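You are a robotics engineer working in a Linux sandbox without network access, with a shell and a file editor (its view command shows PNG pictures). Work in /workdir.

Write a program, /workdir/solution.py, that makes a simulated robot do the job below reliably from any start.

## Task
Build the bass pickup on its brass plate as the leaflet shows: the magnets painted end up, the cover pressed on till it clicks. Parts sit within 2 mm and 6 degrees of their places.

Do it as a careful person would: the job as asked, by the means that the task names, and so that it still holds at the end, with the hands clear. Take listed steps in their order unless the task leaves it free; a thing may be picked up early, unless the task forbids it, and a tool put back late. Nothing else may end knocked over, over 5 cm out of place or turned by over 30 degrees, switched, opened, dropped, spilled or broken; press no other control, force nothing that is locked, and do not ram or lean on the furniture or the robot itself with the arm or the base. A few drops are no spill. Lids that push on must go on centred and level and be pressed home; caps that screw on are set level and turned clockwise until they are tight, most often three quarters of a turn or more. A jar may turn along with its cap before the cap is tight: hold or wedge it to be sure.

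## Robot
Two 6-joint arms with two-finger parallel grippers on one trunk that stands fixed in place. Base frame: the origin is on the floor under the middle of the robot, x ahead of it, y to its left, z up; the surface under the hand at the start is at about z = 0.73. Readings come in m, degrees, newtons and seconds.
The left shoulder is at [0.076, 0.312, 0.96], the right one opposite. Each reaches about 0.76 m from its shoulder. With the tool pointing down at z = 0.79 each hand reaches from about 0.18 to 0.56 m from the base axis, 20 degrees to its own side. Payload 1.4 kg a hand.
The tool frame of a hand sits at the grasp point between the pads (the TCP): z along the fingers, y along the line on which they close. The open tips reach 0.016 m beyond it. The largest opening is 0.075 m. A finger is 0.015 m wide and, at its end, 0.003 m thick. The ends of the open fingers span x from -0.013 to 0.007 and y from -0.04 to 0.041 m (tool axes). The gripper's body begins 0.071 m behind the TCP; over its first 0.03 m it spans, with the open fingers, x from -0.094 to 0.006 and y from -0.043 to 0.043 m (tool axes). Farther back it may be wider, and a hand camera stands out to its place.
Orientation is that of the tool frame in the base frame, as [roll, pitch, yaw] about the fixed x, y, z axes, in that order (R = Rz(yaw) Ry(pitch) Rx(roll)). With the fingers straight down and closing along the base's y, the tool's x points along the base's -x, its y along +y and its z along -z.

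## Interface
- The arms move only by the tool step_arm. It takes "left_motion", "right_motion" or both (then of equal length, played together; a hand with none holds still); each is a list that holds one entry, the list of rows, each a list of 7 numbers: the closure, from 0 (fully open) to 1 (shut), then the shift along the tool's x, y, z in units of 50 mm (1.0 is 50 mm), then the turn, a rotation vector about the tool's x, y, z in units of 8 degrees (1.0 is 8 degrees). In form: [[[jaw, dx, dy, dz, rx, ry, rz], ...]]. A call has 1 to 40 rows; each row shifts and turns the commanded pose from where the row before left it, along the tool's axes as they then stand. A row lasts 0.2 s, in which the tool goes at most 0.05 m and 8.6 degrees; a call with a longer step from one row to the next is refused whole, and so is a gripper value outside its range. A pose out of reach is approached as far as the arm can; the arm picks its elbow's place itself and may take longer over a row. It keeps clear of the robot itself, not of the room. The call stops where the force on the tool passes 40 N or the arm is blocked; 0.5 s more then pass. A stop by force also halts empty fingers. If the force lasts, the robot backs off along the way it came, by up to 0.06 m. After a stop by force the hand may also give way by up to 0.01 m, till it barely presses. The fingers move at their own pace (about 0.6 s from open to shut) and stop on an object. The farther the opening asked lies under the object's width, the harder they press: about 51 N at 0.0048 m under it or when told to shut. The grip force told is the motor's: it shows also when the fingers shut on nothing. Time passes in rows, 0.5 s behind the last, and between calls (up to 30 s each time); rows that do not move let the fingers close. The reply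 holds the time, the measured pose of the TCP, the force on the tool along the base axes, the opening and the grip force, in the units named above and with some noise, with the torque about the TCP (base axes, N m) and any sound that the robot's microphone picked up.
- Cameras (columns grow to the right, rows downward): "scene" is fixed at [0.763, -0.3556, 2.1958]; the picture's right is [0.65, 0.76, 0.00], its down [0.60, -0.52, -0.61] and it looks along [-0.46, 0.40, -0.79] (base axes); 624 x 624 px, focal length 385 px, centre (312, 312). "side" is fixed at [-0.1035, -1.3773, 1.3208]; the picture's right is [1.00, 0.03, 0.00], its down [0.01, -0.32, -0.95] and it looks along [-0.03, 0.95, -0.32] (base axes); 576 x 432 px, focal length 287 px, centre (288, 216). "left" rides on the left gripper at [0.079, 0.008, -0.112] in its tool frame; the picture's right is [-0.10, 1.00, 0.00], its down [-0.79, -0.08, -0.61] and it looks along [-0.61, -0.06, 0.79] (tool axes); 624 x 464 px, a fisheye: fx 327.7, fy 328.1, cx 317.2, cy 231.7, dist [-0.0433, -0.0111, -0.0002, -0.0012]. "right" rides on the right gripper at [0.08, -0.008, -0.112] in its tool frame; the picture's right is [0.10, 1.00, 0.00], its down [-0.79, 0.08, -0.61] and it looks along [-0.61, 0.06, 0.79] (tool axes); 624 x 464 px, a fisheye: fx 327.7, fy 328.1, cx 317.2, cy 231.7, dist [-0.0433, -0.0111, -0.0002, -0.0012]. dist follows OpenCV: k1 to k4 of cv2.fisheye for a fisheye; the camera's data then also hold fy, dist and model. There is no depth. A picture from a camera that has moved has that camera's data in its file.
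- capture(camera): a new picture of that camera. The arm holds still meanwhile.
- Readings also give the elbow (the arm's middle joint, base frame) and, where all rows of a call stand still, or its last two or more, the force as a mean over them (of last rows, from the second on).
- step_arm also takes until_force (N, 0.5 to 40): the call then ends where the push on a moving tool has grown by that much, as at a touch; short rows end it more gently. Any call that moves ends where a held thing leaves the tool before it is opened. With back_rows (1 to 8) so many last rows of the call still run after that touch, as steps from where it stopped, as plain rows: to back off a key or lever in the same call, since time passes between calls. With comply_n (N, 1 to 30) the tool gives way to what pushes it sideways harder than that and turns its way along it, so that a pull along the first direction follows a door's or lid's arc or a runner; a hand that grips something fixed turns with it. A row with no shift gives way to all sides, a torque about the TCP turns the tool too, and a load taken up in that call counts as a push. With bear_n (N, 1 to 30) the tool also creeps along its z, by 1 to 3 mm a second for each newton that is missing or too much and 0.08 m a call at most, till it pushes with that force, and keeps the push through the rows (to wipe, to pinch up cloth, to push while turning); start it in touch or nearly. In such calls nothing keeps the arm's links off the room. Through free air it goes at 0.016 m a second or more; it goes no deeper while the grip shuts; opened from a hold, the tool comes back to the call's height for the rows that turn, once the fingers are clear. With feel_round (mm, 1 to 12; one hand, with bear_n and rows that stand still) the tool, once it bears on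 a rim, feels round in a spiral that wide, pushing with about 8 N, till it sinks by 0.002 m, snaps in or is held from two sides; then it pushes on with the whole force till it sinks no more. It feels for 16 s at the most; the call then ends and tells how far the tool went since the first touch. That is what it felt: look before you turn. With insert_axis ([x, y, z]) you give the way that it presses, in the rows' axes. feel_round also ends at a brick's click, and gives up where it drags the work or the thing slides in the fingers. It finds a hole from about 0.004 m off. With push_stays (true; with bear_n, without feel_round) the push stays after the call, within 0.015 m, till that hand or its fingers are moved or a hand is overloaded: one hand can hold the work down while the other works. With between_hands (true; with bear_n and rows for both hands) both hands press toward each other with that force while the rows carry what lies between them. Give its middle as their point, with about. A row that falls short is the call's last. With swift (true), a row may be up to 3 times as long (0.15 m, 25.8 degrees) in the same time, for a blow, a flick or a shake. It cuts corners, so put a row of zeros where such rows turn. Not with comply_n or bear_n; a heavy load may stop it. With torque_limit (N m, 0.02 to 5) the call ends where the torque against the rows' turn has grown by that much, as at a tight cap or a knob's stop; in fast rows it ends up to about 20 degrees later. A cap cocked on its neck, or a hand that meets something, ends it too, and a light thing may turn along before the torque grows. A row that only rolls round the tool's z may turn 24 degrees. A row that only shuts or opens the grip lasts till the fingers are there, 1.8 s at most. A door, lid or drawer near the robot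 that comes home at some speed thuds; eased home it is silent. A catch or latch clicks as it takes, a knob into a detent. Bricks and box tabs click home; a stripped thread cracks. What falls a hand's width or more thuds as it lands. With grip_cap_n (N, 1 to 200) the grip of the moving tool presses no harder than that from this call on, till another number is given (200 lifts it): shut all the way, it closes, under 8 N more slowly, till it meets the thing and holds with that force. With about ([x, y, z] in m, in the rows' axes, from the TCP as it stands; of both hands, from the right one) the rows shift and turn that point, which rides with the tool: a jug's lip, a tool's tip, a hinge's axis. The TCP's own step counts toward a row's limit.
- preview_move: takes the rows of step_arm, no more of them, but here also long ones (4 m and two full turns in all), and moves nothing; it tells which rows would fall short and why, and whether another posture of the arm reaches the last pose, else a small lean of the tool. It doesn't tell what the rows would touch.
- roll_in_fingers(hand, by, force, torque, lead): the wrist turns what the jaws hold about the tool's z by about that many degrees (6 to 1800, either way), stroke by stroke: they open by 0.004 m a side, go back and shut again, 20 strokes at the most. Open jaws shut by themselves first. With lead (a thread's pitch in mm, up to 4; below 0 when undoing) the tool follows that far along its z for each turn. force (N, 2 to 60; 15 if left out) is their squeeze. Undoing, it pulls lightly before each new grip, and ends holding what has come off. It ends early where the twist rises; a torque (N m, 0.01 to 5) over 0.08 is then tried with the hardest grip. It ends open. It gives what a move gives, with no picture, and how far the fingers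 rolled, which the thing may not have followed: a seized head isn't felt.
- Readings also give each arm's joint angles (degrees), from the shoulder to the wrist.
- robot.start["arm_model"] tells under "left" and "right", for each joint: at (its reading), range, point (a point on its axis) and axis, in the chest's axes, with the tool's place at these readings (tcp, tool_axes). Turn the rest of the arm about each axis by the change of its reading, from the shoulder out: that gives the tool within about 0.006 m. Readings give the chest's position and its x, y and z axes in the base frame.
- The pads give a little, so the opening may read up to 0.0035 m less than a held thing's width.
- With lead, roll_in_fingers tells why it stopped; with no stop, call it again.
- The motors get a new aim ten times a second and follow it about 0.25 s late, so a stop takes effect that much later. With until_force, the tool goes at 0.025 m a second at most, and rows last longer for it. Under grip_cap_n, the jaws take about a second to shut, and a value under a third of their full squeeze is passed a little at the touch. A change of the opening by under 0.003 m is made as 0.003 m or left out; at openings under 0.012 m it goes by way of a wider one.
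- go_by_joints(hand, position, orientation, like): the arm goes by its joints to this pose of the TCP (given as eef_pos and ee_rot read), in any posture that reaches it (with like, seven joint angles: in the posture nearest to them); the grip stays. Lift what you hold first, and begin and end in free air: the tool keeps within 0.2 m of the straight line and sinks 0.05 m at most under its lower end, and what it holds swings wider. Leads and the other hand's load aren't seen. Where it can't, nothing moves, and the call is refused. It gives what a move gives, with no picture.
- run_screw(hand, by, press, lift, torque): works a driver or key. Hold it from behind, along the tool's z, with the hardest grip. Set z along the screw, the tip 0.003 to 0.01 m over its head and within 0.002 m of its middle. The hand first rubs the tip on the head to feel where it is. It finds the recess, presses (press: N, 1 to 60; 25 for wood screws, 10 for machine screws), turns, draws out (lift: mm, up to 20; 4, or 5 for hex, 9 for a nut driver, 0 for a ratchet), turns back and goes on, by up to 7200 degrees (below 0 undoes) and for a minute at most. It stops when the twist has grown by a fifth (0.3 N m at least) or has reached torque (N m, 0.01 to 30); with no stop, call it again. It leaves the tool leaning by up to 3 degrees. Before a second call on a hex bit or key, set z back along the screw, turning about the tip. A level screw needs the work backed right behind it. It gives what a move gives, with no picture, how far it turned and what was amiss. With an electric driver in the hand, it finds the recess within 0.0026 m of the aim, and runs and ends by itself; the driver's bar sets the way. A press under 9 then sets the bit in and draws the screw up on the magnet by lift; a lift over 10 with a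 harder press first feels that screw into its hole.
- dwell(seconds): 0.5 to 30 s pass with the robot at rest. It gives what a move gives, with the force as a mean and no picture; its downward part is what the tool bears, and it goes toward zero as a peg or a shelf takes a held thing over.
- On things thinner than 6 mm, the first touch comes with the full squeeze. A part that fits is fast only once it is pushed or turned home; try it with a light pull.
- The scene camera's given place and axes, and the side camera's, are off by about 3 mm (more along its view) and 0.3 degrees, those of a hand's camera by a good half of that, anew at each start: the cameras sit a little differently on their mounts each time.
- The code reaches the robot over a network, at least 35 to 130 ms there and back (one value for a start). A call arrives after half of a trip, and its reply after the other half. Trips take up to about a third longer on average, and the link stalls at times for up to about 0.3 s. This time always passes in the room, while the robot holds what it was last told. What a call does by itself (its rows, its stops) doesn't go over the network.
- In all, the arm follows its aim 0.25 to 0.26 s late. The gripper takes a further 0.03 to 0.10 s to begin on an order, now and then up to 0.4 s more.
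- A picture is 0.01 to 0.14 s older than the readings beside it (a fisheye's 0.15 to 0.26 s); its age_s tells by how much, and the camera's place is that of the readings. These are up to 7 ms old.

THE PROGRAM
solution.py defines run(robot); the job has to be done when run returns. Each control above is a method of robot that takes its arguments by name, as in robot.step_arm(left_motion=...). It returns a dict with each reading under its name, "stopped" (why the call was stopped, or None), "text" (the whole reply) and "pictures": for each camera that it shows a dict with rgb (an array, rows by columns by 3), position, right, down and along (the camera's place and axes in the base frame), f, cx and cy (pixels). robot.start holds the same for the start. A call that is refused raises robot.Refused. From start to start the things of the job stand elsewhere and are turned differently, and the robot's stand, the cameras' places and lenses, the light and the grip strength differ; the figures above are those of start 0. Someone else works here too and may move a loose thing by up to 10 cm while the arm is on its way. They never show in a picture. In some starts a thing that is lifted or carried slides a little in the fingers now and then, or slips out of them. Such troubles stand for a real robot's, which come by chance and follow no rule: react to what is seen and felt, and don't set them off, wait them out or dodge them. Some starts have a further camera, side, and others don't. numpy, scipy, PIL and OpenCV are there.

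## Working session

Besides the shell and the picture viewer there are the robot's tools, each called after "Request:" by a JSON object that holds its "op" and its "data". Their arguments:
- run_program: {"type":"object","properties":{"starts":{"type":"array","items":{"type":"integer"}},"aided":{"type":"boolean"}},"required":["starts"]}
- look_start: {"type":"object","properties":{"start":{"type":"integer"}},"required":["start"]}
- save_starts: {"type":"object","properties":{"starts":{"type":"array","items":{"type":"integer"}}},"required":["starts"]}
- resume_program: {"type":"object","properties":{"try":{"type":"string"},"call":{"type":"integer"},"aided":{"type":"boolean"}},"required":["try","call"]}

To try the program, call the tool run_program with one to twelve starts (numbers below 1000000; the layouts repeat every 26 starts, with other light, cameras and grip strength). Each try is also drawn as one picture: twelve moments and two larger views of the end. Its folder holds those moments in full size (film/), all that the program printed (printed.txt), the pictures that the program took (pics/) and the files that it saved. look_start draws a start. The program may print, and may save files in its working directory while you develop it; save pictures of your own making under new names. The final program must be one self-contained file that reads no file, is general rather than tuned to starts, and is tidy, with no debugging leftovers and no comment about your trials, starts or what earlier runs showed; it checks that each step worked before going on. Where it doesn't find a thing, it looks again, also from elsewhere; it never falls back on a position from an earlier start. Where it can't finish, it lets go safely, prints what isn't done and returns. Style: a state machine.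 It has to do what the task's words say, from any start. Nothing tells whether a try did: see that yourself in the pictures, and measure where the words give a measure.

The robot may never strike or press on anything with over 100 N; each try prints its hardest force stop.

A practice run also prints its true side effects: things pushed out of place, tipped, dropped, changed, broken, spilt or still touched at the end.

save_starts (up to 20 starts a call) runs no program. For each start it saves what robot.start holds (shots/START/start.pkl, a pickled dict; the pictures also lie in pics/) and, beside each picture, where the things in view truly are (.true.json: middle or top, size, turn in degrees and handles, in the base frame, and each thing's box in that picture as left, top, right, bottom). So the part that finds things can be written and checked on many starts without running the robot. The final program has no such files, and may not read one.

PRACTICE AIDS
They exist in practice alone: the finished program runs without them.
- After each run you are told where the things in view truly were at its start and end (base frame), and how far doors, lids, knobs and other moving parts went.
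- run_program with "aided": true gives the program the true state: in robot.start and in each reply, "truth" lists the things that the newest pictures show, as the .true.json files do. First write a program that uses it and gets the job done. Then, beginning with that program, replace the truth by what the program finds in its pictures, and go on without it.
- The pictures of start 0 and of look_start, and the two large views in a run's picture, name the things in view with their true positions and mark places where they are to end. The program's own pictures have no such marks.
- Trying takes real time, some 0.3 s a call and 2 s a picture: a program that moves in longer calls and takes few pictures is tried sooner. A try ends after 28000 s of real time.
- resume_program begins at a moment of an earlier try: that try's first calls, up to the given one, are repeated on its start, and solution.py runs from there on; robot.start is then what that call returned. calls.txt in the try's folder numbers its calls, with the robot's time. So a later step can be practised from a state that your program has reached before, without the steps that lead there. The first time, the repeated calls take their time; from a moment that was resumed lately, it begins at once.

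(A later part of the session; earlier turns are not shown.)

```bash
cd /workdir && cat src/g_job.py
```

```text
CARRY_HEIGHT = 32.0
SQUEEZES = {"coil": 20, "cover": 22, "red": 40, "blue": 40}
PRESS_FORCES = {"coil": (7,), "cover": (12, 20, 28, 36), "red": (3,), "blue": (3,)}
STIR_FORCES = (0.5, 0.9, 1.4)
OVERVIEWS = [(430, 110, 940, 15), (400, 40, 960, 25), (440, 200, 950, 10), (380, 150, 980, 30)]
SEARCH_POINTS = [(0, -190), (90, -170), (-90, -170), (90, 0), (90, 150), (-90, 150), (-90, 0), (0, 130), (0, 0),
                 (0, -290), (0, 270), (-170, -200), (-170, 0), (-170, 200), (130, -280), (130, 260)]
PATIENCE = 8


def is_on_pins(beside, above):
    """Whether a held coil, this far from its seat, has the pins' tips in its holes."""
    return beside < 2.5 and above < 4.75 or beside < 1.1 and above < 5.5


def between_pads(in_hand, hold):
    """The nearest pose of a part in the hand that the flat pads allow."""
    across = in_hand[:3, :3] @ hold[:3, 1]
    squared = displaced(in_hand, np.r_[0, 0, 0, np.degrees(np.cross(across, Y))])
    squared[1, 3] = 0
    return squared


class Job:
    """The state machine. Each state is a method that returns the next state; a Setback leads to recover."""

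    def __init__(self, robot):
        self.robot = robot
        self.arms = [Arm(robot, side) for side in ("right", "left")]
        self.bench = Bench()
        self.planner = Planner(self.arms, self.bench)
        self.working = self.move = self.proud = self.trouble = None
        self.board_known = self.clicked = False
        self.setbacks = self.most_seated = 0
        self.inspections_left = 3
        self.eyes = {}

    def run(self):
        state = self.get_ready
        while state:
            state = self.step(state)

    def step(self, state):
        try:
            return state()
        except (Setback, self.robot.Refused, np.linalg.LinAlgError) as trouble:
            self.trouble = trouble
            self.setbacks += 1
            if state == self.finish:
                return self.report
            return self.recover if self.setbacks <= PATIENCE else self.finish

    # Moves that several states share.

    def use(self, arm):
        if self.working not in (None, arm):
            self.park(self.working)
        self.working = arm

    def rise(self, arm, height=CARRY_HEIGHT):
        """Lifts the hand and its load to this height, drawing in where straight up is out of reach."""
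        for _ in range(3):
            points = hand_points(arm.pose, arm.opening)
            if arm.load:
                points = np.vstack([points, place(arm.pose @ arm.load_in_hand, arm.load.outline)])
            lift = height - points[:, 2].min()
            if lift < 4:
                return
            up, outward = Z if arm.load else way_out(arm.pose), arm.outward_at(arm.pose)
            poses = [frame((lift + 3) * (up + slant * outward)) @ arm.pose for slant in (0, -0.4, 0.4, -1)]
            arm.go(next((pose for pose in poses if arm.slack(pose) > 0), poses[0]), pace=10)

    def park(self, arm):
        self.rise(arm, 40)
        arm.swing_to(frame((280, arm.flank * 340, 890), hand_axes(0, -10)), self.bench.leaflet)
        self.working = None

    def travel(self, arm, pose):
        self.use(arm)
        self.rise(arm)
        arm.swing_to(arm.reading_for(pose), self.bench.leaflet)

    def look(self, arm, at_pickup=False):
        """Looks, and checks that the load is still held and the board in its place."""
        for _ in range(2):
            view = self.bench.look(arm)
            if arm.load and not arm.grips(arm.load):
                raise Setback(f"the {arm.load.kind} part slipped out")
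            if view.located or not (at_pickup or view.misses_board):
                return view
        self.board_known = False
        raise Setback("the board isn't where it was")

    def look_from(self, arm, pose):
        self.travel(arm, pose)
        arm.set_opening(FULL_OPENING)
        return self.look(arm)

    def rehearse(self, arm, pose, at_pickup=True):
        """Descends to a pose in free air and looks, to learn what the next descent has to allow for."""
        arm.descend(pose, 10)
        view = self.look(arm, at_pickup)
        arm.note_lead()
        return view

    def touch(self, at_pickup):
        """Puts the shut fingertips on the part, and gives the tool's pose there."""
        arm, part, hold = self.move.arm, self.move.part, self.move.hold
        self.travel(arm, raised(part.pose @ hold, 30))
        arm.set_opening(0, grip_cap_n=10)
        self.look(arm, at_pickup)
        self.rehearse(arm, raised(part.pose @ hold, 10), at_pickup)
        arm.descend(part.pose @ hold, 14)
        return part.pose @ hold

    def held_at(self, height, lean=(0, 0, 0), shift=(0, 0, 0)):
        """The tool's pose with the load this high above its goal, tipped about the middle of its foot, and shifted."""
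        move = self.move
        goal = move.part.spun(raised(self.bench.pose_of(move.goal), height), move.spin)
        foot = goal[:3, 3] - move.part.size[2] * Z
        return frame(shift) @ turned_about(goal @ inv(move.arm.load_in_hand), foot, from_rotvec(lean))

    def load_offset(self):
        self.look(self.move.arm, at_pickup=True)
        return self.bench.offset(self.move.part, self.move.goal)

    # The states.

    def get_ready(self):
        for arm in self.arms:
            arm.swing_to(frame((280, arm.flank * 340, 890), hand_axes(0, -10)))
        for arm in self.arms:
            if not arm.calibrate_camera():
                arm.swing_to(frame((380, arm.flank * 240, 900), hand_axes(0, 0)))
                arm.calibrate_camera()
        return self.find_kit

    def find_kit(self):
        """Finds the board with each hand's camera, and whatever else shows from there."""
        bench, world, leaflet = self.bench, None, np.inf
        loads = [arm.load for arm in self.arms]
        bench.parts = [part for part in bench.parts if part.seat or part.kind in MAGNETS or part in loads]
        for arm in sorted(self.arms, key=lambda arm: bool(arm.load)):
            self.use(arm)
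            for x, y, z, pitch in OVERVIEWS:
                arm.swing_to(frame((x, arm.flank * y, z), hand_axes(0, pitch)))
                view = View(arm.picture(), arm.reading @ arm.mount)
                view.hide_gripper(arm.reading, arm.opening)
                if arm.load:
                    view.cover_up(view.blind, place(arm.reading @ arm.load_in_hand, arm.load.outline), 4)
                fit = find_board(view)
                if fit:
                    break
            else:
                raise Setback("the kit's board doesn't show")
            world = flat(*fit.pose[:2, 3], BOARD_TOP_IN_BASE, yaw_of(fit.pose)) if world is None else world
            view.pose = inv(fit.pose) @ view.pose
            arm.start_afresh(world)
            arm.saw_itself_at(view.pose @ inv(arm.mount), 1.0)
            bench.search(view)
            bench.leaflet = leaflet = min(leaflet, leaflet_foot(view, bench.mask(view)) or np.inf)
        self.board_known = True
        return self.choose

    def survey(self):
        """Looks for missing parts, first where one was last seen, and each time from elsewhere."""
        last = self.bench.last_loss
        points = SEARCH_POINTS if last is None else [last] + sorted(SEARCH_POINTS, key=lambda p: norm(p - last))
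        for x, y in points:
            point, eyes, patches = np.array([x, y, 10.0]), self.eyes.setdefault((x, y), []), []
            for _ in range(4):
                arm, pose = self.planner.viewpoint(point, 80, shunned=eyes)
                if not arm:
                    break
                view = self.look_from(arm, pose)
                eyes.append(view.pose[:3, 3])
                if view.located:
                    self.bench.search(view)
                    patches += self.bench.search_for_strays(view, patches)
                if not self.bench.missing():
                    self.eyes = {}
                    return self.choose
                if patches:
                    point = patches[-1].point
                elif view.located or len(eyes) > 1:
                    break
        self.setbacks += 2
        raise Setback("not found: " + ", ".join(self.bench.missing()))

    def choose(self):
        """Picks the next step of the leaflet."""
        free = [seat for seat in SEATS if not self.bench.taker_of(seat)]
        if len(SEATS) - len(free) > self.most_seated:
            self.most_seated, self.setbacks, self.planner.failures = len(SEATS) - len(free), 0, []
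        if self.clicked or self.setbacks > PATIENCE:
            return self.finish
        if not self.board_known:
            return self.find_kit
        if self.working and self.working.load:
            return self.place_anew
        if self.proud or not free:
            return self.press
        if self.bench.missing():
            return self.survey
        if free[0].kind == "cover" and self.inspections_left:
            return self.inspect
        self.move = self.planner.plan_for(free[0])
        if not self.move:
            for part in [part for part in self.bench.parts if part.kind == free[0].kind and not part.seat]:
                self.bench.forget(part)
            raise Setback(f"no way to take the {free[0].kind} part")
        return self.drag if self.move.goal is None else self.approach

    def drag(self):
        """Draws a part along under the fingertips, after which it has to be found again."""
        arm, part, way = self.move.arm, self.move.part, self.move.way
        tool = self.touch(at_pickup=False)
        self.bench.forget(part)
        self.planner.failures.append(self.move)
        self.setbacks += 1
        arm.aim_at(arm.aim_for(tool, -2 * Z), arm.aim_for(frame(way) @ tool, way / norm(way) - 2 * Z), pace=3)
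        self.rise(arm)
        return self.choose

    def approach(self):
        """Comes down over the part, and plans anew if it doesn't lie as expected."""
        move = self.move
        arm, part, planned = move.arm, move.part, move.part.pose
        self.travel(arm, raised(part.pose @ move.pick, HOVER))
        arm.set_opening(move.opening)
        for close in (False, True):
            view = self.rehearse(arm, self.over_part(), at_pickup=False) if close else self.look(arm)
            if part.round and view.located:
                self.bench.confirm_standing(view, part)
            change = difference(part.pose, planned)
            hemmed_in = self.bench.gap_to(hand_points(part.pose @ move.pick, move.opening), but=part) < -0.5
            if part not in self.bench.parts or norm(change[:3]) > 6 or norm(change[3:]) > 6 or hemmed_in:
                self.setbacks += 0.5
                self.bench.search(view)
                return self.choose
        return self.surround

    def over_part(self):
        """The pose over the pick at which the fingers are just clear of the part and its neighbours."""
        pick = self.move.part.pose @ self.move.pick
        lift = depth_of(self.move.hold) + 6
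        while lift < HOVER - 15 and self.bench.gap_to(hand_points(withdrawn(pick, lift), self.move.opening)) < 5:
            lift += 2
        return withdrawn(pick, lift)

    def surround(self):
        """Brings the open fingers down on either side of the part."""
        move = self.move
        arm, part = move.arm, move.part
        for _ in range(4):
            pick = withdrawn(part.pose @ move.pick, 1.2)
            arm.descend(pick, (self.over_part() - pick)[2, 3] + 2)
            self.look(arm)
            miss = difference(arm.pose @ frame(GRIP_POINT), part.pose @ move.pick @ frame(GRIP_POINT))
            if part not in self.bench.parts or norm(miss[:2]) > 7:
                break
            if norm(miss[:2]) < 2.0 and miss[2] < 4.5:
                return self.grasp
            self.rehearse(arm, self.over_part(), at_pickup=False)
        raise Setback(f"the {part.kind} part isn't between the fingers")

    def grasp(self):
        """Shuts the fingers. The arm settles as they move, so the grip is measured and, if need be, made again."""
        move = self.move
        arm, part, depth = move.arm, move.part, depth_of(move.hold)
        leeway = 0.65 if self.planner.beside_a_coil(part, move.goal) else 1.5 if part.toppled else 2.8
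        for attempt in range(9):
            least = max(depth - leeway, LEAST_GRIP + 0.25) if attempt < 3 or part.toppled else LEAST_GRIP
            arm.set_opening(0, grip_cap_n=SQUEEZES[part.kind])
            view = self.bench.look(arm)
            in_hand = between_pads(inv(arm.pose) @ part.pose, move.hold)
            excess = depth_of(inv(in_hand)) - depth
            if part in self.bench.parts and arm.grips(part) and least - depth < excess < leeway:
                arm.load, arm.load_in_hand = part, in_hand
                self.bench.follow_load(arm, view)
                arm.go(raised(arm.pose, 14), pace=3)
                return self.carry
            missed = excess > -min(leeway, 1.5) and not arm.grips(part)
            arm.set_opening(move.opening)
            if missed or part not in self.bench.parts or abs(excess) > 8:
                break
            arm.aim_at(frame(0.8 * excess * way_out(part.pose @ move.pick)) @ arm.aim, pace=3)
        if part.kind in MAGNETS:
            self.bench.forget(part)
        raise Setback(f"the grip on the {part.kind} part is amiss")

    def carry(self):
        move = self.move
        self.rise(move.arm)
        self.look(move.arm)
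        self.travel(move.arm, self.held_at(CARRY_HEIGHT))
        self.look(move.arm, at_pickup=move.to_seat)
        if not move.to_seat:
            return self.set_down
        return self.set_on_pins if move.part.kind == "coil" else self.slip_in

    def set_down(self):
        arm = self.move.arm
        self.setbacks += 0.5
        self.rehearse(arm, self.held_at(8), at_pickup=False)
        arm.descend(self.held_at(-2), 20)
        return self.release

    def set_on_pins(self):
        """Lowers a coil onto its pins. While it rests on their tops it is stirred, each time a little wider."""
        move = self.move
        arm, entry = move.arm, PIN_TOP - PLATE_TOP
        aside = -4 * np.sign(move.goal.on_plate[0, 3]) * self.planner.beside_a_coil(move.part, move.goal)
        for _ in range(4):
            self.rehearse(arm, self.held_at(entry + 3, shift=-aside * X))
            arm.descend(self.held_at(entry - 2.5), 5.5, aside)
            beside, above = self.load_offset()
            for force in STIR_FORCES:
                if beside < 4 and not is_on_pins(beside, above):
                    pushes = [force * turn(Z, angle) @ X for angle in range(0, 361, 45)] + [0]
                    arm.aim_at(*[arm.aim_for(self.held_at(entry - 1), push - 0.4 * Z) for push in pushes], pace=5)
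                    beside, above = self.load_offset()
            if is_on_pins(beside, above):
                return self.release
        raise Setback("a coil doesn't go onto its pins")

    def slip_in(self):
        """Dips the low edge of a tipped magnet or the cover below the coils' top, draws it to its stop, rights it and lowers it."""
        move = self.move
        arm, part, lean, way, entry = move.arm, move.part, move.lean, move.way, SIZES["coil"][2]
        backs, dip, enough = ((2.5, 4, 1.5, 3, 2.5), 1.5, 10.5) if part.round else ((5, 6, 4, 6, 5), 0, 4.0)
        for back in backs:
            self.rehearse(arm, self.held_at(entry + 5.5 - dip, lean, -back * way))
            arm.descend(self.held_at(entry - dip, lean, -back * way), 10)
            home = arm.aim_for(self.held_at(self.planner.drop(move, inv(arm.load_in_hand))), -0.6 * Z)
            arm.aim_at(arm.aim_for(self.held_at(entry - dip, lean, -back * way), -1.2 * Z),
                       arm.aim_for(self.held_at(entry - dip, lean), 2 * way - 1.2 * Z),
                       arm.aim_for(self.held_at(entry - 2), 2 * way - 1.5 * Z), home, pace=2.5)
            beside, above = self.load_offset()
            if beside < 4.5 and enough < above < entry - 0.7:
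                arm.aim_at(raised(home, -3), pace=2)
                beside, above = self.load_offset()
            if beside < 4.5 and above < enough:
                return self.release
            arm.go(raised(arm.pose, 16), pace=4)
        raise Setback(f"the {part.kind} part doesn't go into its seat")

    def release(self):
        move = self.move
        arm, part = move.arm, move.part
        arm.set_opening(move.release)
        arm.load = None
        part.pose, part.seen_from = self.bench.pose_of(move.goal).copy(), np.inf
        if move.to_seat and part.kind == "cover":
            part.seat = move.goal
        if part.toppled:
            self.bench.forget(part)
        arm.go(raised(arm.pose, 24), pace=5)
        view = self.look(arm)
        if move.to_seat and not part.seat:
            self.judge(view, part, move.goal)
        return self.choose

    def judge(self, view, part, seat):
        """Takes a coil or magnet as seated, or as needing a press, if this view shows it at its seat."""
        if part.kind in MAGNETS and view.located:
            self.bench.confirm_inserted(view, part, seat)
        if part not in self.bench.parts:
            raise Setback(f"the {part.kind} part doesn't show at its place")
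        beside, above = self.bench.offset(part, seat)
        if part.kind == "coil" and (beside > 2.0 or above > 7.0):
            raise Setback("a coil is off its pins")
        if above > (1.4 if part.kind == "coil" else 2.2):
            self.proud = (part, seat)
        else:
            part.seat = seat
            part.level(self.bench.pose_of(seat)[2, 3])

    def inspect(self):
        """Checks from the side that every magnet is down in its hole, before the cover hides them."""
        self.inspections_left -= 1
        arm, pose = self.planner.viewpoint(np.array([0, 0, 18.0]), 60, (20, 10, 30, 0))
        if arm:
            view = self.look_from(arm, pose)
            for magnet in [part for part in self.bench.parts if part.kind in MAGNETS]:
                seat, magnet.seat = magnet.seat, None
                self.judge(view, magnet, seat)
                if self.proud:
                    return self.choose
        self.inspections_left = 0
        return self.choose

    def press(self):
        """Presses a part that stands proud, or else the cover, with the shut fingertips: harder until it clicks.

        A cover that doesn't click may lie askew, so it is sought and put on anew.
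        """
        part, seat = self.proud or (self.bench.taker_of(SEATS[-1]), SEATS[-1])
        self.move = self.planner.plan_touch(part)[1]
        if not self.move:
            raise Setback(f"no way to press the {part.kind} part")
        arm, tool = self.move.arm, self.touch(at_pickup=True)
        resting, arm.heard_click = arm.aim, False
        try:
            for aim in [arm.aim_for(tool, -force * Z) for force in PRESS_FORCES[part.kind]]:
                if not arm.heard_click:
                    arm.aim_at(aim, aim, aim, pace=8)
        finally:
            self.clicked = part.kind == "cover" and arm.heard_click
            if part.kind == "cover" and not self.clicked:
                self.bench.forget(part)
        arm.aim_at(resting, raised(resting, 34), pace=8)
        if part.kind == "cover":
            if not self.clicked:
                raise Setback("the cover hasn't clicked")
            return self.choose
        arm.set_opening(60)
        self.proud = None
        self.judge(self.look(arm), part, seat)
        if self.proud:
            self.proud = None
            raise Setback(f"the {part.kind} part isn't home")
        return self.choose

    def recover(self):
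        """Gets clear after a setback, and notes the posture that failed."""
        arm = self.working
        if self.move and self.move not in self.planner.failures:
            self.planner.failures.append(self.move)
        if arm and arm.load and not arm.grips(arm.load):
            self.bench.forget(arm.load)
            self.bench.last_loss, arm.load = arm.pose[:2, 3], None
        if arm and (self.board_known or self.bench.parts):
            self.rise(arm)
        return self.choose

    def place_anew(self):
        """Takes a part that is still in the hand on to its goal or, after repeated failures, to a free spot."""
        move = self.move
        self.look(move.arm)
        move.hold = inv(move.arm.load_in_hand)
        spots = list(self.planner.free_spots(move.part))
        for goal in [move.goal, *spots] if self.setbacks < 3 else [*spots, move.goal]:
            self.move = Move(move.arm, move.part, goal, move.pitch, move.hold)
            if self.planner.plan_placing(self.move) < np.inf:
                return self.carry
        return self.finish

    def finish(self):
        """Puts down what is still held, and takes the hands away."""
        arm = self.working
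        if arm and arm.load:
            outline = place(arm.pose @ arm.load_in_hand, arm.load.outline)
            arm.go(raised(arm.pose, -self.bench.gap_to(outline, but=arm.load)), pace=3)
            arm.set_opening(arm.opening + 10)
            arm.load = None
        if arm:
            self.park(arm)
        return self.report

    def report(self):
        free = [seat.kind for seat in SEATS if not self.bench.taker_of(seat)]
        undone = [f"{free.count(kind)} of {WANTED[kind]} {kind} parts not in place" for kind in dict.fromkeys(free)]
        if self.clicked:
            print("The pickup is built, and its cover has clicked.")
        else:
            print(f"Not done: {'; '.join(undone) or 'the cover is on but not pressed home'} ({self.trouble}).")


def run(robot):
    Job(robot).run()
```

```bash
cd /workdir && cat src/b_vision.py src/c_search.py
```

```text
# Edge models. A row is: point (3), direction (3), colour weights (3), drop, weight.
# The thing lies left of the direction, and is higher than its surroundings in the
# weighted colour (all weights zero: any contrast). Where a side face shows, the
# outline lies lower by the drop.
GREY = np.array([0.4, 0.45, 0.15])
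REDNESS = np.array([1.0, 0.0, 0.0])
PALENESS = np.array([0.0, 0.3, 0.7])
WOODINESS = np.array([1.3, -1.3, 0.0])
WALNUT = np.array([0.0, -1.2, 0.9])
PAINTS = {"red": np.array([0.8, -1.3, 0.0]), "blue": np.array([-1.0, 0.0, 1.1])}
ANY = np.zeros(3)


def line(a, b, colour, count, drop=0.0, weight=1.0):
    a, b = np.asarray(a, float), np.asarray(b, float)
    points = a + np.outer((np.arange(count) + 0.5) / count, b - a)
    return np.hstack([points, np.tile(np.r_[(b - a) / norm(b - a), colour, drop, weight], (count, 1))])


def rectangle(xs, ys, z, colour, counts, margin=1.5, drop=0.0, weight=1.0, without=None):
    (x0, x1), (y0, y1), m = sorted(xs), sorted(ys), margin
    sides = {"-y": ((x0 + m, y0), (x1 - m, y0)), "+x": ((x1, y0 + m), (x1, y1 - m)),
             "+y": ((x1 - m, y1), (x0 + m, y1)), "-x": ((x0, y1 - m), (x0, y0 + m))}
    return np.vstack([line((*a, z), (*b, z), colour, counts[name[1] == "x"], drop, weight)
                      for name, (a, b) in sides.items() if name != without])


def circle(x, y, z, radius, colour, count, drop=0.0, weight=1.0):
    angles = (np.arange(count) + 0.5) * 2 * np.pi / count
    c, s, zero = np.cos(angles), np.sin(angles), np.zeros(count)
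    return np.hstack([np.c_[x + radius * c, y + radius * s, z + zero, -s, c, zero],
                      np.tile(np.r_[colour, drop, weight], (count, 1))])


def centred(half):
    return (-half[0], half[0]), (-half[1], half[1])


BOARD_OUTLINE = rectangle(*centred(BOARD_HALF), -4.0, WOODINESS, (24, 50), 4)
BOARD_EDGES = np.vstack(
    [rectangle(*centred(BOARD_HALF), -0.9, REDNESS, (30, 70), 4, weight=0.6),
     rectangle((-90.1, -76.05), (-65.05, 65.05), 0.0, PALENESS, (4, 30)),
     rectangle(RACK_X, RACK_Y, RACK_TOP, WALNUT, (20, 30), 3, drop=RACK_TOP, weight=0.7)]
    + [rectangle(xs, ys, NEST_TOP, -REDNESS, (3, 24) if "x" in inner else (14, 3), drop=NEST_TOP, without=inner)
       for inner, (xs, ys) in NEST_BLOCKS.items()])

# A part's frame has its origin in the middle of its top face and y along its length.
PART_EDGES = {
    "plate": np.vstack([rectangle(*centred(PLATE_HALF), 0, REDNESS, (14, 30), 10)]
                       + [circle(0, y, 0, 1.4, -REDNESS, 10) for y in (-50.5, 50.5)]),
    "coil": np.vstack([rectangle(*centred((10.5, 43.0)), 0, PALENESS, (6, 24), 5, drop=0.6, weight=0.5)]
                      + [circle(0, y, 0, 5.0, -GREY, 18) for y in HOLE_YS]
                      + [circle(0, y, 0, 1.7, -GREY, 10) for y in (-PIN_Y, PIN_Y)]),
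    "cover": np.vstack([rectangle(*centred((24.5, 45.65)), 0, -GREY, (16, 30), 5, drop=16.0)]
                       + [circle(x, y, 0, 5.3, ANY, 14, weight=0.8) for x in (-ROW_X, ROW_X) for y in HOLE_YS]),
    **{colour: circle(0, 0, 0, MAGNET_RADIUS, paint, 28, drop=PAINT_LENGTH) for colour, paint in PAINTS.items()}}
MAGNET_RIM = circle(0, 0, 0, MAGNET_RADIUS - 0.2, ANY, 16)[:, :3]


def finger_edges(opening):
    chain = np.vstack([FINGER_FRONT[::-1], FINGER_END[:1], FINGER_BACK])
    one, other = both_fingers(chain, opening)
    counts = (12, 10, 10, 2, 4, 8, 8, 8)
    return np.vstack([line(one[i], one[i + 1], -GREY, n) for i, n in enumerate(counts)]
                     + [line(other[i + 1], other[i], -GREY, n) for i, n in enumerate(counts)])


class Fit:
    """A model's pose, how many of its edge points show, and how many of them the picture bears out."""

    def __init__(self, pose, shown, met):
        self.pose, self.shown, self.met = pose, shown, met
        self.share = met / max(shown, 1)


class View:
    """A picture from a hand camera. pose is the camera's pose in the frame that the models are given in."""

    def __init__(self, picture, pose):
        self.rgb = cv2.GaussianBlur(picture["rgb"].astype(np.float32), (0, 0), 0.7)
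        self.focal = np.array([picture["f"], picture["fy"]])
        self.centre = np.array([picture["cx"], picture["cy"]]) - 0.5
        self.distortion = picture["dist"]
        self.pose = pose
        self.located = self.misses_board = False
        height, width = self.rgb.shape[:2]
        self.blind = np.ones((height, width), np.uint8)
        cv2.circle(self.blind, (width // 2, height // 2), int(self.focal[0]), 0, -1)
        cv2.rectangle(self.blind, (0, 0), (width - 1, height - 1), 1, 7)

    def pixels(self, points):
        local = (points - self.pose[:3, 3]) @ self.pose[:3, :3]
        off_axis = np.hypot(local[..., 0], local[..., 1]) + 1e-9
        angle = np.minimum(np.arctan2(off_axis, local[..., 2]), 1.4)
        k, a2 = self.distortion, angle * angle
        bent = angle * (1 + a2 * (k[0] + a2 * (k[1] + a2 * (k[2] + a2 * k[3]))))
        return local[..., :2] * (bent / off_axis)[..., None] * self.focal + self.centre

    def ray(self, pixel):
        spot = np.array([[(pixel - self.centre) / self.focal]])
        ray = np.r_[cv2.fisheye.undistortPoints(spot, np.eye(3), np.array(self.distortion)).ravel(), 1]
        return self.pose[:3, :3] @ ray / norm(ray)

    def point_at(self, pixel, z):
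        """The point at this height that shows at a pixel."""
        ray = self.ray(pixel)
        return self.pose[:3, 3] + ray * (z - self.pose[2, 3]) / min(ray[2], -0.01)

    def grazes(self, pose):
        """Whether the top face of a part at this pose shows nearly edge-on."""
        eye = place(inv(pose), self.pose[:3, 3])
        return eye[2] < 0.25 * norm(eye)

    def cover_up(self, mask, points, margin):
        """Marks in the mask what the hull of these points hides."""
        between = np.vstack([points + t * (points[:, None] - points) for t in (0.25, 0.5, 1.0)]).reshape(-1, 3)
        hull = cv2.convexHull(np.round(self.pixels(between)).astype(np.int32))
        cv2.fillConvexPoly(mask, hull, 1)
        cv2.polylines(mask, [hull], True, 1, 2 * margin)

    def hide_gripper(self, tool, opening):
        tip = np.vstack([FINGER_FRONT[:3], FINGER_END, FINGER_BACK[:3]])
        root = np.vstack([FINGER_FRONT[2:], FINGER_BACK[2:], FINGER_ROOT])
        body = box_corners((-94, 3), (-48, 48), (-70, -112))
        for points in (*both_fingers(tip, opening), *both_fingers(root, opening), body):
            self.cover_up(self.blind, place(tool, points), 2)

    def for_kind(self, mask, kind):
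        """A copy of a mask. For the cover it also hides the nest's blocks, which are just as dark."""
        mask = mask.copy()
        for xs, ys in NEST_BLOCKS.values() if kind == "cover" else ():
            self.cover_up(mask, box_corners(xs, ys, (0, NEST_TOP)), 2)
        return mask

    @staticmethod
    def is_clear(mask, pixels):
        columns = np.clip(np.round(pixels[..., 0]).astype(int), 0, mask.shape[1] - 1)
        rows = np.clip(np.round(pixels[..., 1]).astype(int), 0, mask.shape[0] - 1)
        return mask[rows, columns] == 0

    def colours(self, pixels):
        pixels = pixels.astype(np.float32)
        return cv2.remap(self.rgb, pixels[..., 0], pixels[..., 1], cv2.INTER_CUBIC)

    def plan(self, xs, ys, z, mask=None):
        """The picture laid on a level plane: colours and visibility, indexed by x and then y."""
        grid = np.stack(np.meshgrid(xs, ys, [z], indexing="ij"), -1)[:, :, 0]
        pixels = self.pixels(grid)
        return np.maximum(self.colours(pixels), 1), self.is_clear(self.blind if mask is None else mask, pixels)

    def find_edges(self, pose, edges, reach, mask):
        """Seeks each edge point across its edge, up to reach pixels away."""
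        eye = place(inv(pose), self.pose[:3, 3])
        local = edges[:, :3].copy()
        facing = (eye[0] - local[:, 0]) * edges[:, 4] - (eye[1] - local[:, 1]) * edges[:, 3] > 0
        local[:, 2] -= facing * edges[:, 9]
        points = place(pose, local)
        pixels = self.pixels(points)
        along = self.pixels(points + 0.1 * edges[:, 3:6] @ pose[:3, :3].T) - pixels
        normals = np.c_[-along[:, 1], along[:, 0]] / (norm(along, axis=1)[:, None] + 1e-9)
        step = 0.5 if reach < 9 else 1.0
        offsets = np.arange(-reach - 3 * step, reach + 3.1 * step, step)
        profile = self.colours(pixels[:, None] + offsets[:, None] * normals[:, None])
        change = profile[:, :-2] - profile[:, 2:]
        slope = np.where(edges[:, 6:9].any(1)[:, None], np.einsum("nsc,nc->ns", change, edges[:, 6:9]),
                         np.abs(change @ GREY))
        offsets = offsets[1:-1]
        peak = (slope[:, 1:-1] >= slope[:, :-2]) & (slope[:, 1:-1] > slope[:, 2:])
        merit = np.where(peak, slope[:, 1:-1], 0) * np.exp(-0.5 * (offsets[1:-1] / reach) ** 2)
        rows, best = np.arange(len(edges)), merit.argmax(1) + 1
        before, top, after = slope[rows, best - 1], slope[rows, best], slope[rows, best + 1]
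        offset = offsets[best] + step / 2 * np.clip((before - after) / np.minimum(before - 2 * top + after, -1e-6), -1, 1)
        found = pixels + normals * offset[:, None]
        shown = self.is_clear(mask, pixels)
        usable = shown & self.is_clear(mask, found) & (merit.max(1) > 2.0)
        return local, found, normals, usable * np.clip(top / 10, 0, 1) * edges[:, 10], shown

    def fit(self, pose, edges, reaches, spread, mask=None, pivot=None):
        """Moves a model onto the picture's edges.

        spread tells how far the given pose may be off: along and about the axes of the
        frame pivot (by default the model's own). The fit also allows for bright areas
        spreading into dark ones by a fraction of a pixel.
        """
        mask = self.blind if mask is None else mask
        pivot = pose if pivot is None else pivot
        within = inv(pivot) @ pose
        stiffness = np.diag(1 / np.r_[spread, 0.25] ** 2)
        bright = np.sign(edges[:, 6:9].sum(1)) * (np.abs(edges[:, 6:9].sum(1)) > 0.7)
        change = np.zeros(7)
        for reach in reaches:
            local, found, normals, weights, shown = self.find_edges(pose, edges, reach, mask)
            for scale in (reach / 2, reach / 4, reach / 6, reach / 6):
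                points = place(pose, local)
                pixels = self.pixels(points)
                misses = ((pixels - found) * normals).sum(1) + bright * change[6]
                slopes = np.stack([((self.pixels(points + 0.01 * axis) - pixels) * normals).sum(1)
                                   for axis in np.eye(3)], 1) / 0.01
                arms = points - place(pivot, change[:3])
                jacobian = np.c_[slopes @ pivot[:3, :3], np.radians(np.cross(arms, slopes)) @ pivot[:3, :3], bright]
                trust = weights ** 2 / (1 + (misses / max(scale, 0.4)) ** 2) ** 2 / max(reach / 4, 0.5) ** 2
                change -= np.linalg.solve((jacobian.T * trust) @ jacobian + stiffness,
                                          (jacobian.T * trust) @ misses + stiffness @ change)
                pose = pivot @ frame(change[:3], from_rotvec(change[3:6])) @ within
        return Fit(pose, int(shown.sum()), int(((weights > 0) & (np.abs(misses) < 0.7)).sum()))


CLOSE_VIEW = 230.0
LEANS = {"coil": [(0, 0, 0), (0, 25, 0), (0, -25, 0)],
         "cover": [(0, 0, 0), (0, 12, 0), (0, -12, 0), (12, 0, 0), (-12, 0, 0), (0, 28, 0), (0, -28, 0)]}


def find_board(view):
    """Seeks the wooden board on the green table, in a view whose pose is given in the base frame."""
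    step = 5.0
    xs, ys = np.arange(200, 850, step), np.arange(-600, 600, step)
    colours, seen = view.plan(xs, ys, BOARD_TOP_IN_BASE)
    wood = (colours[..., 0] - colours[..., 1]) / (colours[..., 0] + colours[..., 1])
    wood = (np.clip(wood - 0.04, -0.07, 0.07) * seen).astype(np.float32)
    offsets = np.stack(np.meshgrid(*[np.arange(-270, 271, step)] * 2, indexing="ij"), -1)
    guesses = []
    for yaw in range(-24, 25, 6):
        outside = (np.abs(offsets @ turn(Z, yaw)[:2, :2]) - BOARD_HALF).max(-1)
        match = cv2.filter2D(wood, -1, np.select([outside < 0, outside < 35], [1, -1.5]).astype(np.float32),
                             borderType=cv2.BORDER_CONSTANT)
        i, j = np.unravel_index(match.argmax(), match.shape)
        guesses.append((match[i, j], xs[i], ys[j], yaw))
    _, x, y, yaw = max(guesses)
    for shift in ((0, 0), (0, 25), (0, -25), (20, 0), (-20, 0)):
        pose = flat(x + shift[0], y + shift[1], BOARD_TOP_IN_BASE, yaw)
        pose = view.fit(pose, BOARD_OUTLINE, (40, 30, 20, 12, 8), (20, 20, 20, 6, 6, 6), pivot=view.pose).pose
        fit = view.fit(pose, BOARD_EDGES, (6, 4, 3, 2), (10, 10, 10, 3, 3, 3))
        if fit.share > 0.75 and fit.met > 200:
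            return fit
    return None


def likely_places(view, kind, mask):
    """Where the picture, seen from above, has a coil's dark holes or a cover's dark body."""
    step = 2.0
    xs, ys = np.arange(-260, 240, step), np.arange(-380, 380, step)
    colours, seen = view.plan(xs, ys, 10.0, mask)
    seen = seen.astype(np.float32)
    light = colours @ GREY
    light = ((light / np.median(light[seen > 0]) / 2 if kind == "coil" else np.log(light)) * seen).astype(np.float32)
    offsets = np.stack(np.meshgrid(*[np.arange(-64, 65, step)] * 2, indexing="ij"), -1)
    best, best_yaw = np.zeros(seen.shape), np.zeros(seen.shape)
    for yaw in range(-90, 90, 6):
        local = offsets @ turn(Z, yaw)[:2, :2]
        outside = (np.abs(local) - np.array(SIZES[kind][:2]) / 2).max(-1)
        if kind == "coil":
            from_hole = np.min([norm(local - (0, y), axis=-1) for y in HOLE_YS], 0)
            bright, dark = (outside < -6) & (from_hole > 6), from_hole < 4
        else:
            bright, dark = (outside > 4) & (outside < 14), outside < 0
        contrast = 0
        for sign, area in ((1, bright), (-1, dark)):
            kernel = (area / area.sum()).astype(np.float32)
            share = cv2.filter2D(seen, -1, kernel, borderType=cv2.BORDER_CONSTANT)
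            mean = cv2.filter2D(light, -1, kernel, borderType=cv2.BORDER_CONSTANT) / np.maximum(share, 0.1)
            contrast = contrast + np.where(share > 0.6, sign * mean, -9)
        best_yaw[contrast > best] = yaw
        best = np.maximum(best, contrast)
    peaks = np.argwhere((best > 0.15) & (best == cv2.dilate(best, np.ones((21, 21)))))
    return [flat(xs[i], ys[j], 10.0, best_yaw[i, j]) for i, j in sorted(peaks, key=lambda p: -best[tuple(p)])[:4]]


def fit_roughly_known(view, kind, guess, mask):
    """Fits a coil or cover that may lie on the board or the table, or lean on an edge or on another thing."""
    eye, edges, half = view.pose[:3, 3], PART_EDGES[kind], SIZES[kind][2] / 2
    seen_at = half if kind == "cover" else 2 * half
    height = seen_at + TABLE * np.clip((np.abs(guess[:2, 3]) - BOARD_HALF).max() / 25, 0, 1)
    distance, fits = norm(guess[:3, 3] - eye), []
    wide, rise = float(np.clip(2000 / distance, 5, 14)), 2.0 if distance < CLOSE_VIEW + 30 else 0.25
    for lift, lean in itertools.product((0, 8, 18) if rise > 1 else (0,), LEANS[kind]):
        point = eye + (guess[:3, 3] - eye) * (eye[2] - height - lift) / (eye[2] - guess[2, 3])
        starts = [frame(point, turn(Z, yaw_of(guess)) @ from_rotvec(lean)) @ frame((0, 0, 2 * half - seen_at))]
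        if kind == "cover":
            starts.append(view.fit(starts[0], edges[edges[:, 9] > 0], (wide, wide, 4), (8, 8, 0.3, 0.5, 0.5, 8), mask).pose)
        for pose in starts:
            pose = view.fit(pose, edges, (wide, 4), (5, 5, 0.04 * wide, 2, 2, 5), mask).pose
            fits.append(view.fit(pose, edges, (3, 2, 2), (3, 3, rise, 3, 3, 3), mask))
    fits = [fit for fit in fits if not view.grazes(fit.pose)] or [Fit(guess, 0, 0)]
    best = max(fits, key=lambda fit: fit.met - 0.1 * tilt_of(fit.pose) - 0.3 * fit.pose[2, 3])
    by_holes = [best.pose @ frame(holes * (HOLE_YS[1] - HOLE_YS[0]) * Y) for holes in (0, 1, -1)]
    fits = [view.fit(pose, edges, (4, 3, 2), (3, 3, rise, 3, 3, 3), mask) for pose in by_holes]
    return max([best] + [fit for fit in fits if not view.grazes(fit.pose)], key=lambda fit: fit.met)


def toppled_coil(view, mask):
    """The pose of a coil that lies on its side, told by the strip of its winding (less any glare), or None."""
    xs, ys = np.arange(-220.0, 200), np.arange(-330.0, 330)
    colours, seen = view.plan(xs, ys, 18.0, mask)
    red, green, blue = np.moveaxis(colours, -1, 0)
    copper = (seen & (red > 50) & (red > 1.8 * green) & (blue < 0.45 * green)).astype(np.uint8)
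    copper = cv2.morphologyEx(copper, cv2.MORPH_CLOSE, np.ones((3, 3)))
    for contour in cv2.findContours(copper, cv2.RETR_EXTERNAL, cv2.CHAIN_APPROX_SIMPLE)[0]:
        (j, i), sides, angle = cv2.minAreaRect(contour)
        pose = flat(xs[0] + i, ys[0] + j, SIZES["coil"][0], 90 * (sides[1] > sides[0]) - angle)
        eye = place(inv(pose), view.pose[:3, 3])
        if 7.5 < min(sides) < 13 and 40 < max(sides) < 92 and abs(eye[0]) < 0.45 * eye[2] and norm(eye) < 280:
            return pose
    return None


def painted(colours):
    """Which of these colours are those of the magnets' paints."""
    red, green, blue = np.moveaxis(colours, -1, 0)
    return {"red": (red > 60) & (red > 1.85 * green) & (blue > 0.45 * green),
            "blue": (blue > 30) & (blue > green) & (blue > 0.92 * red)}


class Patch:
    """A patch of paint in a picture, to be compared with drawings of a magnet."""

    def __init__(self, view, kind, area, mask):
        self.view, self.kind = view, kind
        self.middle = np.argwhere(area).mean(0)[::-1]
        self.point = view.point_at(self.middle, 15)
        self.corner = left, top = np.maximum(self.middle.astype(int) - 55, 0)
        window = np.s_[top:top + 110, left:left + 110]
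        self.area, self.seen, colours = area[window], mask[window] == 0, view.rgb[window]
        blue, greyness = colours[..., 2], colours[..., 2] / (colours[..., 0] + 5)
        steel = np.minimum((greyness - np.median(greyness[self.seen])) / 0.1 - 1, (blue / blue[self.seen].mean() - 1) * 4)
        self.steel = np.clip(steel, -1, 1) * self.seen * ~np.any(list(painted(colours).values()), 0)

    def meets(self, other):
        """The point that shows in both patches, or None."""
        eyes = np.array([patch.view.pose[:3, 3] for patch in (self, other)])
        rays = np.array([patch.view.ray(patch.middle) for patch in (self, other)])
        if other.kind != self.kind or rays[0] @ rays[1] > np.cos(np.radians(15)):
            return None
        points = eyes + rays * np.linalg.lstsq(rays.T * (1, -1), eyes[1] - eyes[0], rcond=None)[0][:, None]
        return points.mean(0) if norm(points[0] - points[1]) < 3 and TABLE < points[0, 2] < 40 else None

    def compare(self, magnet):
        """How well a magnet accounts for the patch, and by what level shift it would do so better.

        A toppled magnet's steel mirrors the ceiling and shows light grey; an upright one's mirrors the ground.
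        """
        end, length = magnet.painted_end, SIZES[self.kind][2]
        band = min(PAINT_LENGTH, length - SIZES["coil"][2]) if magnet.seat else PAINT_LENGTH
        rims = self.view.pixels(place(end, MAGNET_RIM - np.outer((0, band, length), Z)[:, None]))
        rims = np.round((rims - self.corner) * 16).astype(np.int32)
        drawing = np.zeros(self.area.shape, np.uint8)
        for piece in (2, 1) if place(inv(end), self.view.pose[:3, 3])[2] > -band else (1, 2):
            cv2.fillConvexPoly(drawing, cv2.convexHull(np.vstack(rims[piece - 1:piece + 1])), piece, shift=4)
        paint = (drawing == 1) & self.seen
        if not paint.any():
            return 0.0, np.zeros(3)
        steel = self.steel[drawing == 2].sum() / self.area.sum() * magnet.toppled
        drawn_at, z = np.argwhere(paint).mean(0)[::-1] + self.corner, end[2, 3]
        return ((paint & self.area).sum() / (paint | self.area).sum() + 0.15 * steel,
                self.view.point_at(self.middle, z) - self.view.point_at(drawn_at, z))


def paint_patches(view, kind, mask):
    """The patches of a paint, on or near the board, that are about as large as a magnet's end."""
    _, labels, stats, middles = cv2.connectedComponentsWithStats((painted(view.rgb)[kind] & (mask == 0)).astype(np.uint8))
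    for label in np.flatnonzero(stats[1:, cv2.CC_STAT_AREA] > 30) + 1:
        area, point = labels == label, view.point_at(middles[label], 15)
        distance, colour = norm(point - view.pose[:3, 3]), np.median(view.rgb[area], 0)
        vivid, near = colour @ PAINTS[kind] > 0.25 * colour.max(), (np.abs(point[:2]) - BOARD_HALF).max() < 60
        if vivid and near and distance < 300 and 25 < area.sum() * (distance / view.focal[0]) ** 2 < 220:
            yield Patch(view, kind, area, mask)


def leaflet_foot(view, mask):
    """The x of the leaflet's lower edge, or None where it doesn't show."""
    xs = np.arange(BOARD_HALF[0] + 15, 380, 2.0)
    colours, seen = view.plan(xs, np.arange(-160, 160, 4.0), TABLE, mask)
    redness = colours[..., 0] / colours[..., 1]
    table = np.percentile(redness[seen], 8) if seen.any() else np.inf
    paper = cv2.erode((seen & (redness > 1.14 * table)).astype(np.uint8), np.ones((31, 11)))
    feet = xs[paper.argmax(0)[paper.any(0)]] - 30
    return np.percentile(feet, 15) if len(feet) > 12 else None
```

```bash
cd /workdir && cat src/d_arm.py
```

```text
def rows_through(poses, pace):
    """Poses that lead from the first of these through the others, by so many millimetres or degrees a row."""
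    rows = []
    for start, end in zip(poses, poses[1:]):
        change = difference(end, start)
        count = int(max(norm(change[:3]) / pace, norm(change[3:]) / min(pace, 7.5))) + 1
        rows += [displaced(start, change * (i + 1) / count) for i in range(count)]
    return rows


def gap_to_leaflet(points, foot):
    return foot + (points[:, 2] - TABLE) * np.tan(np.radians(LEAFLET_LEAN)) - points[:, 0]


class Kinematics:
    """The arm's six turning joints, from the model in the start readings."""

    JOINTS = [0, 1, 3, 4, 5, 6]

    def __init__(self, start, side):
        model = start["arm_model"][side]
        chest = frame(np.array(start["chest position"]) * 1000, np.array(start["chest axes"]).T)
        self.rest = np.array(model["at"])[self.JOINTS]
        self.low, self.high = np.array(model["range"])[self.JOINTS].T
        self.points = place(chest, np.array(model["point"])[self.JOINTS] * 1000)
        axes = np.array(model["axis"])[self.JOINTS] @ chest[:3, :3].T
        self.axes = axes / norm(axes, axis=1)[:, None]
        self.tool = chest @ frame(np.array(model["tcp"]) * 1000, from_rotvec(to_rotvec(np.array(model["tool_axes"]).T)))

    def forward(self, joints):
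        """The tool's pose, and how it shifts and turns for a degree of each joint."""
        rotation, shift = np.eye(3), np.zeros(3)
        points, axes = np.empty((6, 3)), np.empty((6, 3))
        for i in range(6):
            points[i], axes[i] = rotation @ self.points[i] + shift, rotation @ self.axes[i]
            rotation = rotation @ turn(self.axes[i], joints[i] - self.rest[i])
            shift = points[i] - rotation @ self.points[i]
        pose = frame(shift, rotation) @ self.tool
        return pose, np.vstack([np.radians(np.cross(axes, pose[:3, 3] - points)).T, axes.T])

    def solve(self, pose, joints=None):
        """The joints that come nearest to a pose, and by how much they miss it."""
        if joints is None:
            outward, way = pose[:2, 3] - self.points[0, :2], np.sign(self.axes[0, 2])
            bearing = np.degrees(np.arctan2(outward[1], outward[0]))
            roll = np.clip(wrapped(bearing - yaw_of(pose)), -110, 110)
            joints = np.array([way * bearing, 50, 70, 50, 90, way * roll])
        scale = np.array([1, 1, 1, 3.5, 3.5, 3.5])
        for _ in range(20):
            reached, jacobian = self.forward(joints)
            miss, jacobian = difference(pose, reached) * scale, jacobian * scale[:, None]
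            if norm(miss) < 0.05:
                break
            step = jacobian.T @ np.linalg.solve(jacobian @ jacobian.T + 0.003 * np.eye(6), miss)
            joints = np.clip(joints + step * min(1, 25 / np.abs(step).max()), self.low, self.high)
        return joints, norm(miss)

    def slack(self, joints):
        """Degrees left to the nearest joint limit; the straight elbow counts as nearer."""
        return min((joints - self.low).min(), (self.high - joints).min(), (joints[2] - 32) / 2)


class ReadingError:
    """Learns from pictures how far the tool truly is from its reading (a Gaussian process over postures)."""

    def __init__(self, kinematics):
        self.kinematics = kinematics
        self.postures, self.traits, self.errors = [], [], []
        self.covariance = np.zeros((0, 0))
        self.weights = np.zeros(0)

    def traits_of(self, joints):
        pose, jacobian = self.kinematics.forward(joints)
        shifts, turns, zero = jacobian[:3], jacobian[3:], np.zeros((3, 6))
        frames = np.hstack([np.eye(3), pose[:3, :3]])
        return np.block([[1.5 * shifts, 1.0 * shifts, zero, frames * (20, 20, 8, 6, 6, 6), zero],
                         [1.5 * turns, zero, 2.0 * turns, zero, frames * (0.5, 0.5, 4, 1, 1, 1)]])

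    def kinship(self, joints, traits):
        gaps = ((np.array(self.postures) - joints) ** 2).sum(1)
        local = np.exp(-gaps / (2 * 60 ** 2)) + 0.05 * np.exp(-gaps / (2 * 12 ** 2))
        return traits @ np.vstack(self.traits).T + np.kron(local, np.diag([9, 9, 9, 0.3, 0.3, 0.3]))

    def learn(self, joints, error, doubt):
        traits = self.traits_of(joints)
        self.postures.append(joints)
        self.traits.append(traits)
        self.errors.append(error)
        rows = self.kinship(joints, traits)
        rows[:, -6:] += np.diag(np.array([1, 1, 1, 0.3, 0.3, 0.3]) * doubt) ** 2
        self.covariance = np.vstack([np.hstack([self.covariance, rows[:, :-6].T]), rows])
        if len(self.errors) > 70:
            del self.postures[0], self.traits[0], self.errors[0]
            self.covariance = self.covariance[6:, 6:]
        self.weights = np.linalg.solve(self.covariance, np.concatenate(self.errors))

    def at(self, joints):
        return self.kinship(joints, self.traits_of(joints)) @ self.weights if self.errors else np.zeros(6)


class Arm:
    """Moves one hand. reading and aim are poses as the robot reads them; all others are true poses in the world.

    The joints are soft and sticky, so the tool stops short of its aim. That lead of the aim repeats
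    well if the tool always comes by the same path, which is what descend and note_lead are for.
    """

    def __init__(self, robot, side):
        self.robot, self.side = robot, side
        self.flank = 1 if side == "left" else -1
        self.kinematics = Kinematics(robot.start, side)
        self.start_afresh(np.eye(4))
        self.load, self.load_in_hand = None, None
        self.heard_click = False
        self.take_readings(robot.start)
        self.aim, self.leads = self.reading, []
        self.closure = 0.0
        self.mount = inv(self.reading) @ self.camera_pose(robot.start["pictures"][side])

    def start_afresh(self, world):
        """Takes this as the world's pose in the base frame, and forgets what was learnt about the readings."""
        self.world, self.error = world, ReadingError(self.kinematics)
        self.last_miss, self.last_fit = np.zeros(6), (np.zeros(6), 1.0)

    @staticmethod
    def camera_pose(picture):
        axes = np.array([picture["right"], picture["down"], picture["along"]]).T
        return frame(np.array(picture["position"]) * 1000, from_rotvec(to_rotvec(axes)))

    def take_readings(self, reply):
        self.reading = frame(np.array(reply[self.side + "_eef_pos"]) * 1000,
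                             Rotation.from_euler("xyz", reply[self.side + "_ee_rot"], degrees=True).as_matrix())
        self.joints = np.array(reply[self.side + "_joint angles"])[Kinematics.JOINTS]
        self.opening = reply[self.side + "_opening"] * 1000
        self.force = np.array(reply[self.side + "_force"])
        sounds = " ".join(line for line in reply["text"].splitlines() if "heard" in line)
        self.heard_click |= "snap" in sounds or "click" in sounds

    @property
    def pose(self):
        return inv(self.world) @ displaced(self.reading, self.error.at(self.joints) + self.last_miss)

    def saw_itself_at(self, pose, doubt):
        error = difference(self.world @ pose, self.reading)
        self.error.learn(self.joints, error, doubt)
        self.last_miss = error - self.error.at(self.joints)

    def reading_for(self, pose):
        """What the robot will read when the tool truly is at this pose."""
        true, joints = self.world @ pose, self.joints
        near = norm(true[:3, 3] - self.reading[:3, 3]) < 60 and norm(difference(true, self.reading)[3:]) < 25
        for _ in range(2):
            joints = self.kinematics.solve(displaced(true, -self.error.at(joints)), joints if near else None)[0]
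        return displaced(true, -self.error.at(joints) - self.last_miss * near)

    def slack(self, pose, heights=(0,)):
        """The least slack of the joints at these heights above a pose; 0 where it is out of reach."""
        true = self.world @ pose
        joints, miss = self.kinematics.solve(true)
        reading, least = displaced(true, -self.error.at(joints)), np.inf
        for height in heights:
            if miss < 60:
                joints, miss = self.kinematics.solve(raised(reading, height), joints)
            if miss > 0.5:
                return 0.0
            least = min(least, self.kinematics.slack(joints) + height / 15)
        return least

    def outward_at(self, pose):
        """The level direction away from the shoulder."""
        outward = (pose[:3, 3] - place(inv(self.world), self.kinematics.points[0])) * (1, 1, 0)
        return outward / norm(outward)

    def play(self, aims, **options):
        """Runs through these commanded poses, a row each."""
        for first in range(0, len(aims), 40):
            rows, commanded = [], self.aim
            for aim in aims[first:first + 40]:
                step = inv(commanded) @ aim
                row = np.round(np.r_[step[:3, 3] / 50, to_rotvec(step[:3, :3]) / 8], 3)
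                commanded = commanded @ frame(row[:3] * 50, from_rotvec(row[3:] * 8))
                rows.append([float(self.closure)] + row.tolist())
            reply = self.robot.step_arm(**{self.side + "_motion": [rows]}, **options)
            self.take_readings(reply)
            if reply["stopped"] or "out of reach" in reply["text"]:
                self.aim, self.leads = self.reading, []
                raise Setback(reply["stopped"] or "a pose was out of reach")
            self.aim = commanded

    def aim_at(self, *aims, pace):
        self.play(rows_through([self.aim, *aims], pace))

    def swing_to(self, aim, leaflet=np.inf):
        """Goes the way that the joints would, without dipping between the two ends or nearing the leaflet."""
        lead, self.leads = difference(self.aim, self.reading), []
        if norm(lead[:3]) > 12 or norm(lead[3:]) > 3.5:
            self.aim = self.reading
        points = np.vstack([HAND_EDGES, *both_fingers(PAD_END, self.opening)])
        if self.load:
            points = np.vstack([points, place(self.load_in_hand, self.load.outline)])
        start, end = self.kinematics.solve(self.aim, self.joints)[0], self.kinematics.solve(aim)[0]
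        steps = max(norm(aim[:3, 3] - self.aim[:3, 3]) / 30, np.abs(end - start).max() / 6)
        count = int(steps * (1.5 if self.load else 1)) + 2
        shares = np.linspace(0, 1, count + 1)
        poses, lows, gaps = [], [], []
        for joints in start + np.outer(shares, end - start):
            poses.append(self.kinematics.forward(joints)[0])
            true = place(inv(self.world) @ displaced(poses[-1], self.error.at(joints)), points)
            lows.append(true[:, 2].min())
            gaps.append(min(gap_to_leaflet(true, leaflet).min(), 30))
        lifts = lows[0] + shares * (lows[-1] - lows[0]) - lows
        retreats = np.maximum(gaps[0] + shares * (gaps[-1] - gaps[0]) - gaps, 0)
        way = [frame((-retreat, 0, lift)) @ pose for pose, lift, retreat in zip(poses, lifts, retreats)]
        self.aim_at(*way[1:-1], aim, pace=40)

    def go(self, pose, pace):
        """Moves by as much as a pose is away. Friction or a touch may keep the tool short of it."""
        self.aim_at(displaced(self.aim, difference(self.reading_for(pose), self.reading)), pace=pace)

    def note_lead(self):
        self.leads = self.leads[-2:] + [difference(self.aim, self.reading)]

    def aim_for(self, pose, force=None):
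        """The aim with which a descent ends at this pose, and with which the fingertips then push by this force."""
        aim = displaced(self.reading_for(pose), np.mean(self.leads or [difference(self.aim, self.reading)], 0))
        if force is None:
            return aim
        joints = self.kinematics.solve(aim, self.joints)[0]
        jacobian, force = self.kinematics.forward(joints)[1], self.world[:3, :3] @ force
        torques = np.degrees(force @ jacobian[:3]) + np.cross(aim[:3, :3] @ GRIP_POINT, force) @ jacobian[3:]
        return self.kinematics.forward(joints + np.degrees(torques / 1000 / JOINT_STIFFNESS))[0]

    def descend(self, pose, height, aside=0.0):
        """Goes up and round to this height over a pose, coming across from the robot's side, and then down to it."""
        aim, up = self.aim_for(pose), Z if self.load else self.world[:3, :3] @ way_out(pose)
        over, across = frame(height * up) @ aim, np.cross(Z, aim[:3, 3] - self.kinematics.points[0])
        beside = frame(-8 * self.flank * across / norm(across) - aside * X) @ over
        clear = frame(max(over[2, 3] + 6 - self.aim[2, 3], 0) * up) @ self.aim
        self.play(rows_through([self.aim, clear, raised(beside, 10), beside, over, over], 9) + rows_through([over, aim], 3))

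    def set_opening(self, opening, **options):
        self.closure = round(1 - opening / FULL_OPENING, 3)
        self.play([self.aim], **options)

    def grips(self, part):
        return any(-3.5 < self.opening - width < 1.5 for width in part.size[:1 + part.toppled])

    def picture(self):
        self.take_readings(self.robot.dwell(seconds=0.5))
        return self.robot.capture(camera=self.side)["pictures"][self.side]

    def calibrate_camera(self):
        """Finds from the fingers' outlines how the camera sits on the hand."""
        view = View(self.picture(), self.mount)
        fit = view.fit(np.eye(4), finger_edges(self.opening), (8, 5, 3, 2, 2), (3, 3, 3, 0.02, 0.02, 0.02))
        if fit.share > 0.6:
            self.mount = inv(fit.pose) @ self.mount
        return fit.share > 0.6
```

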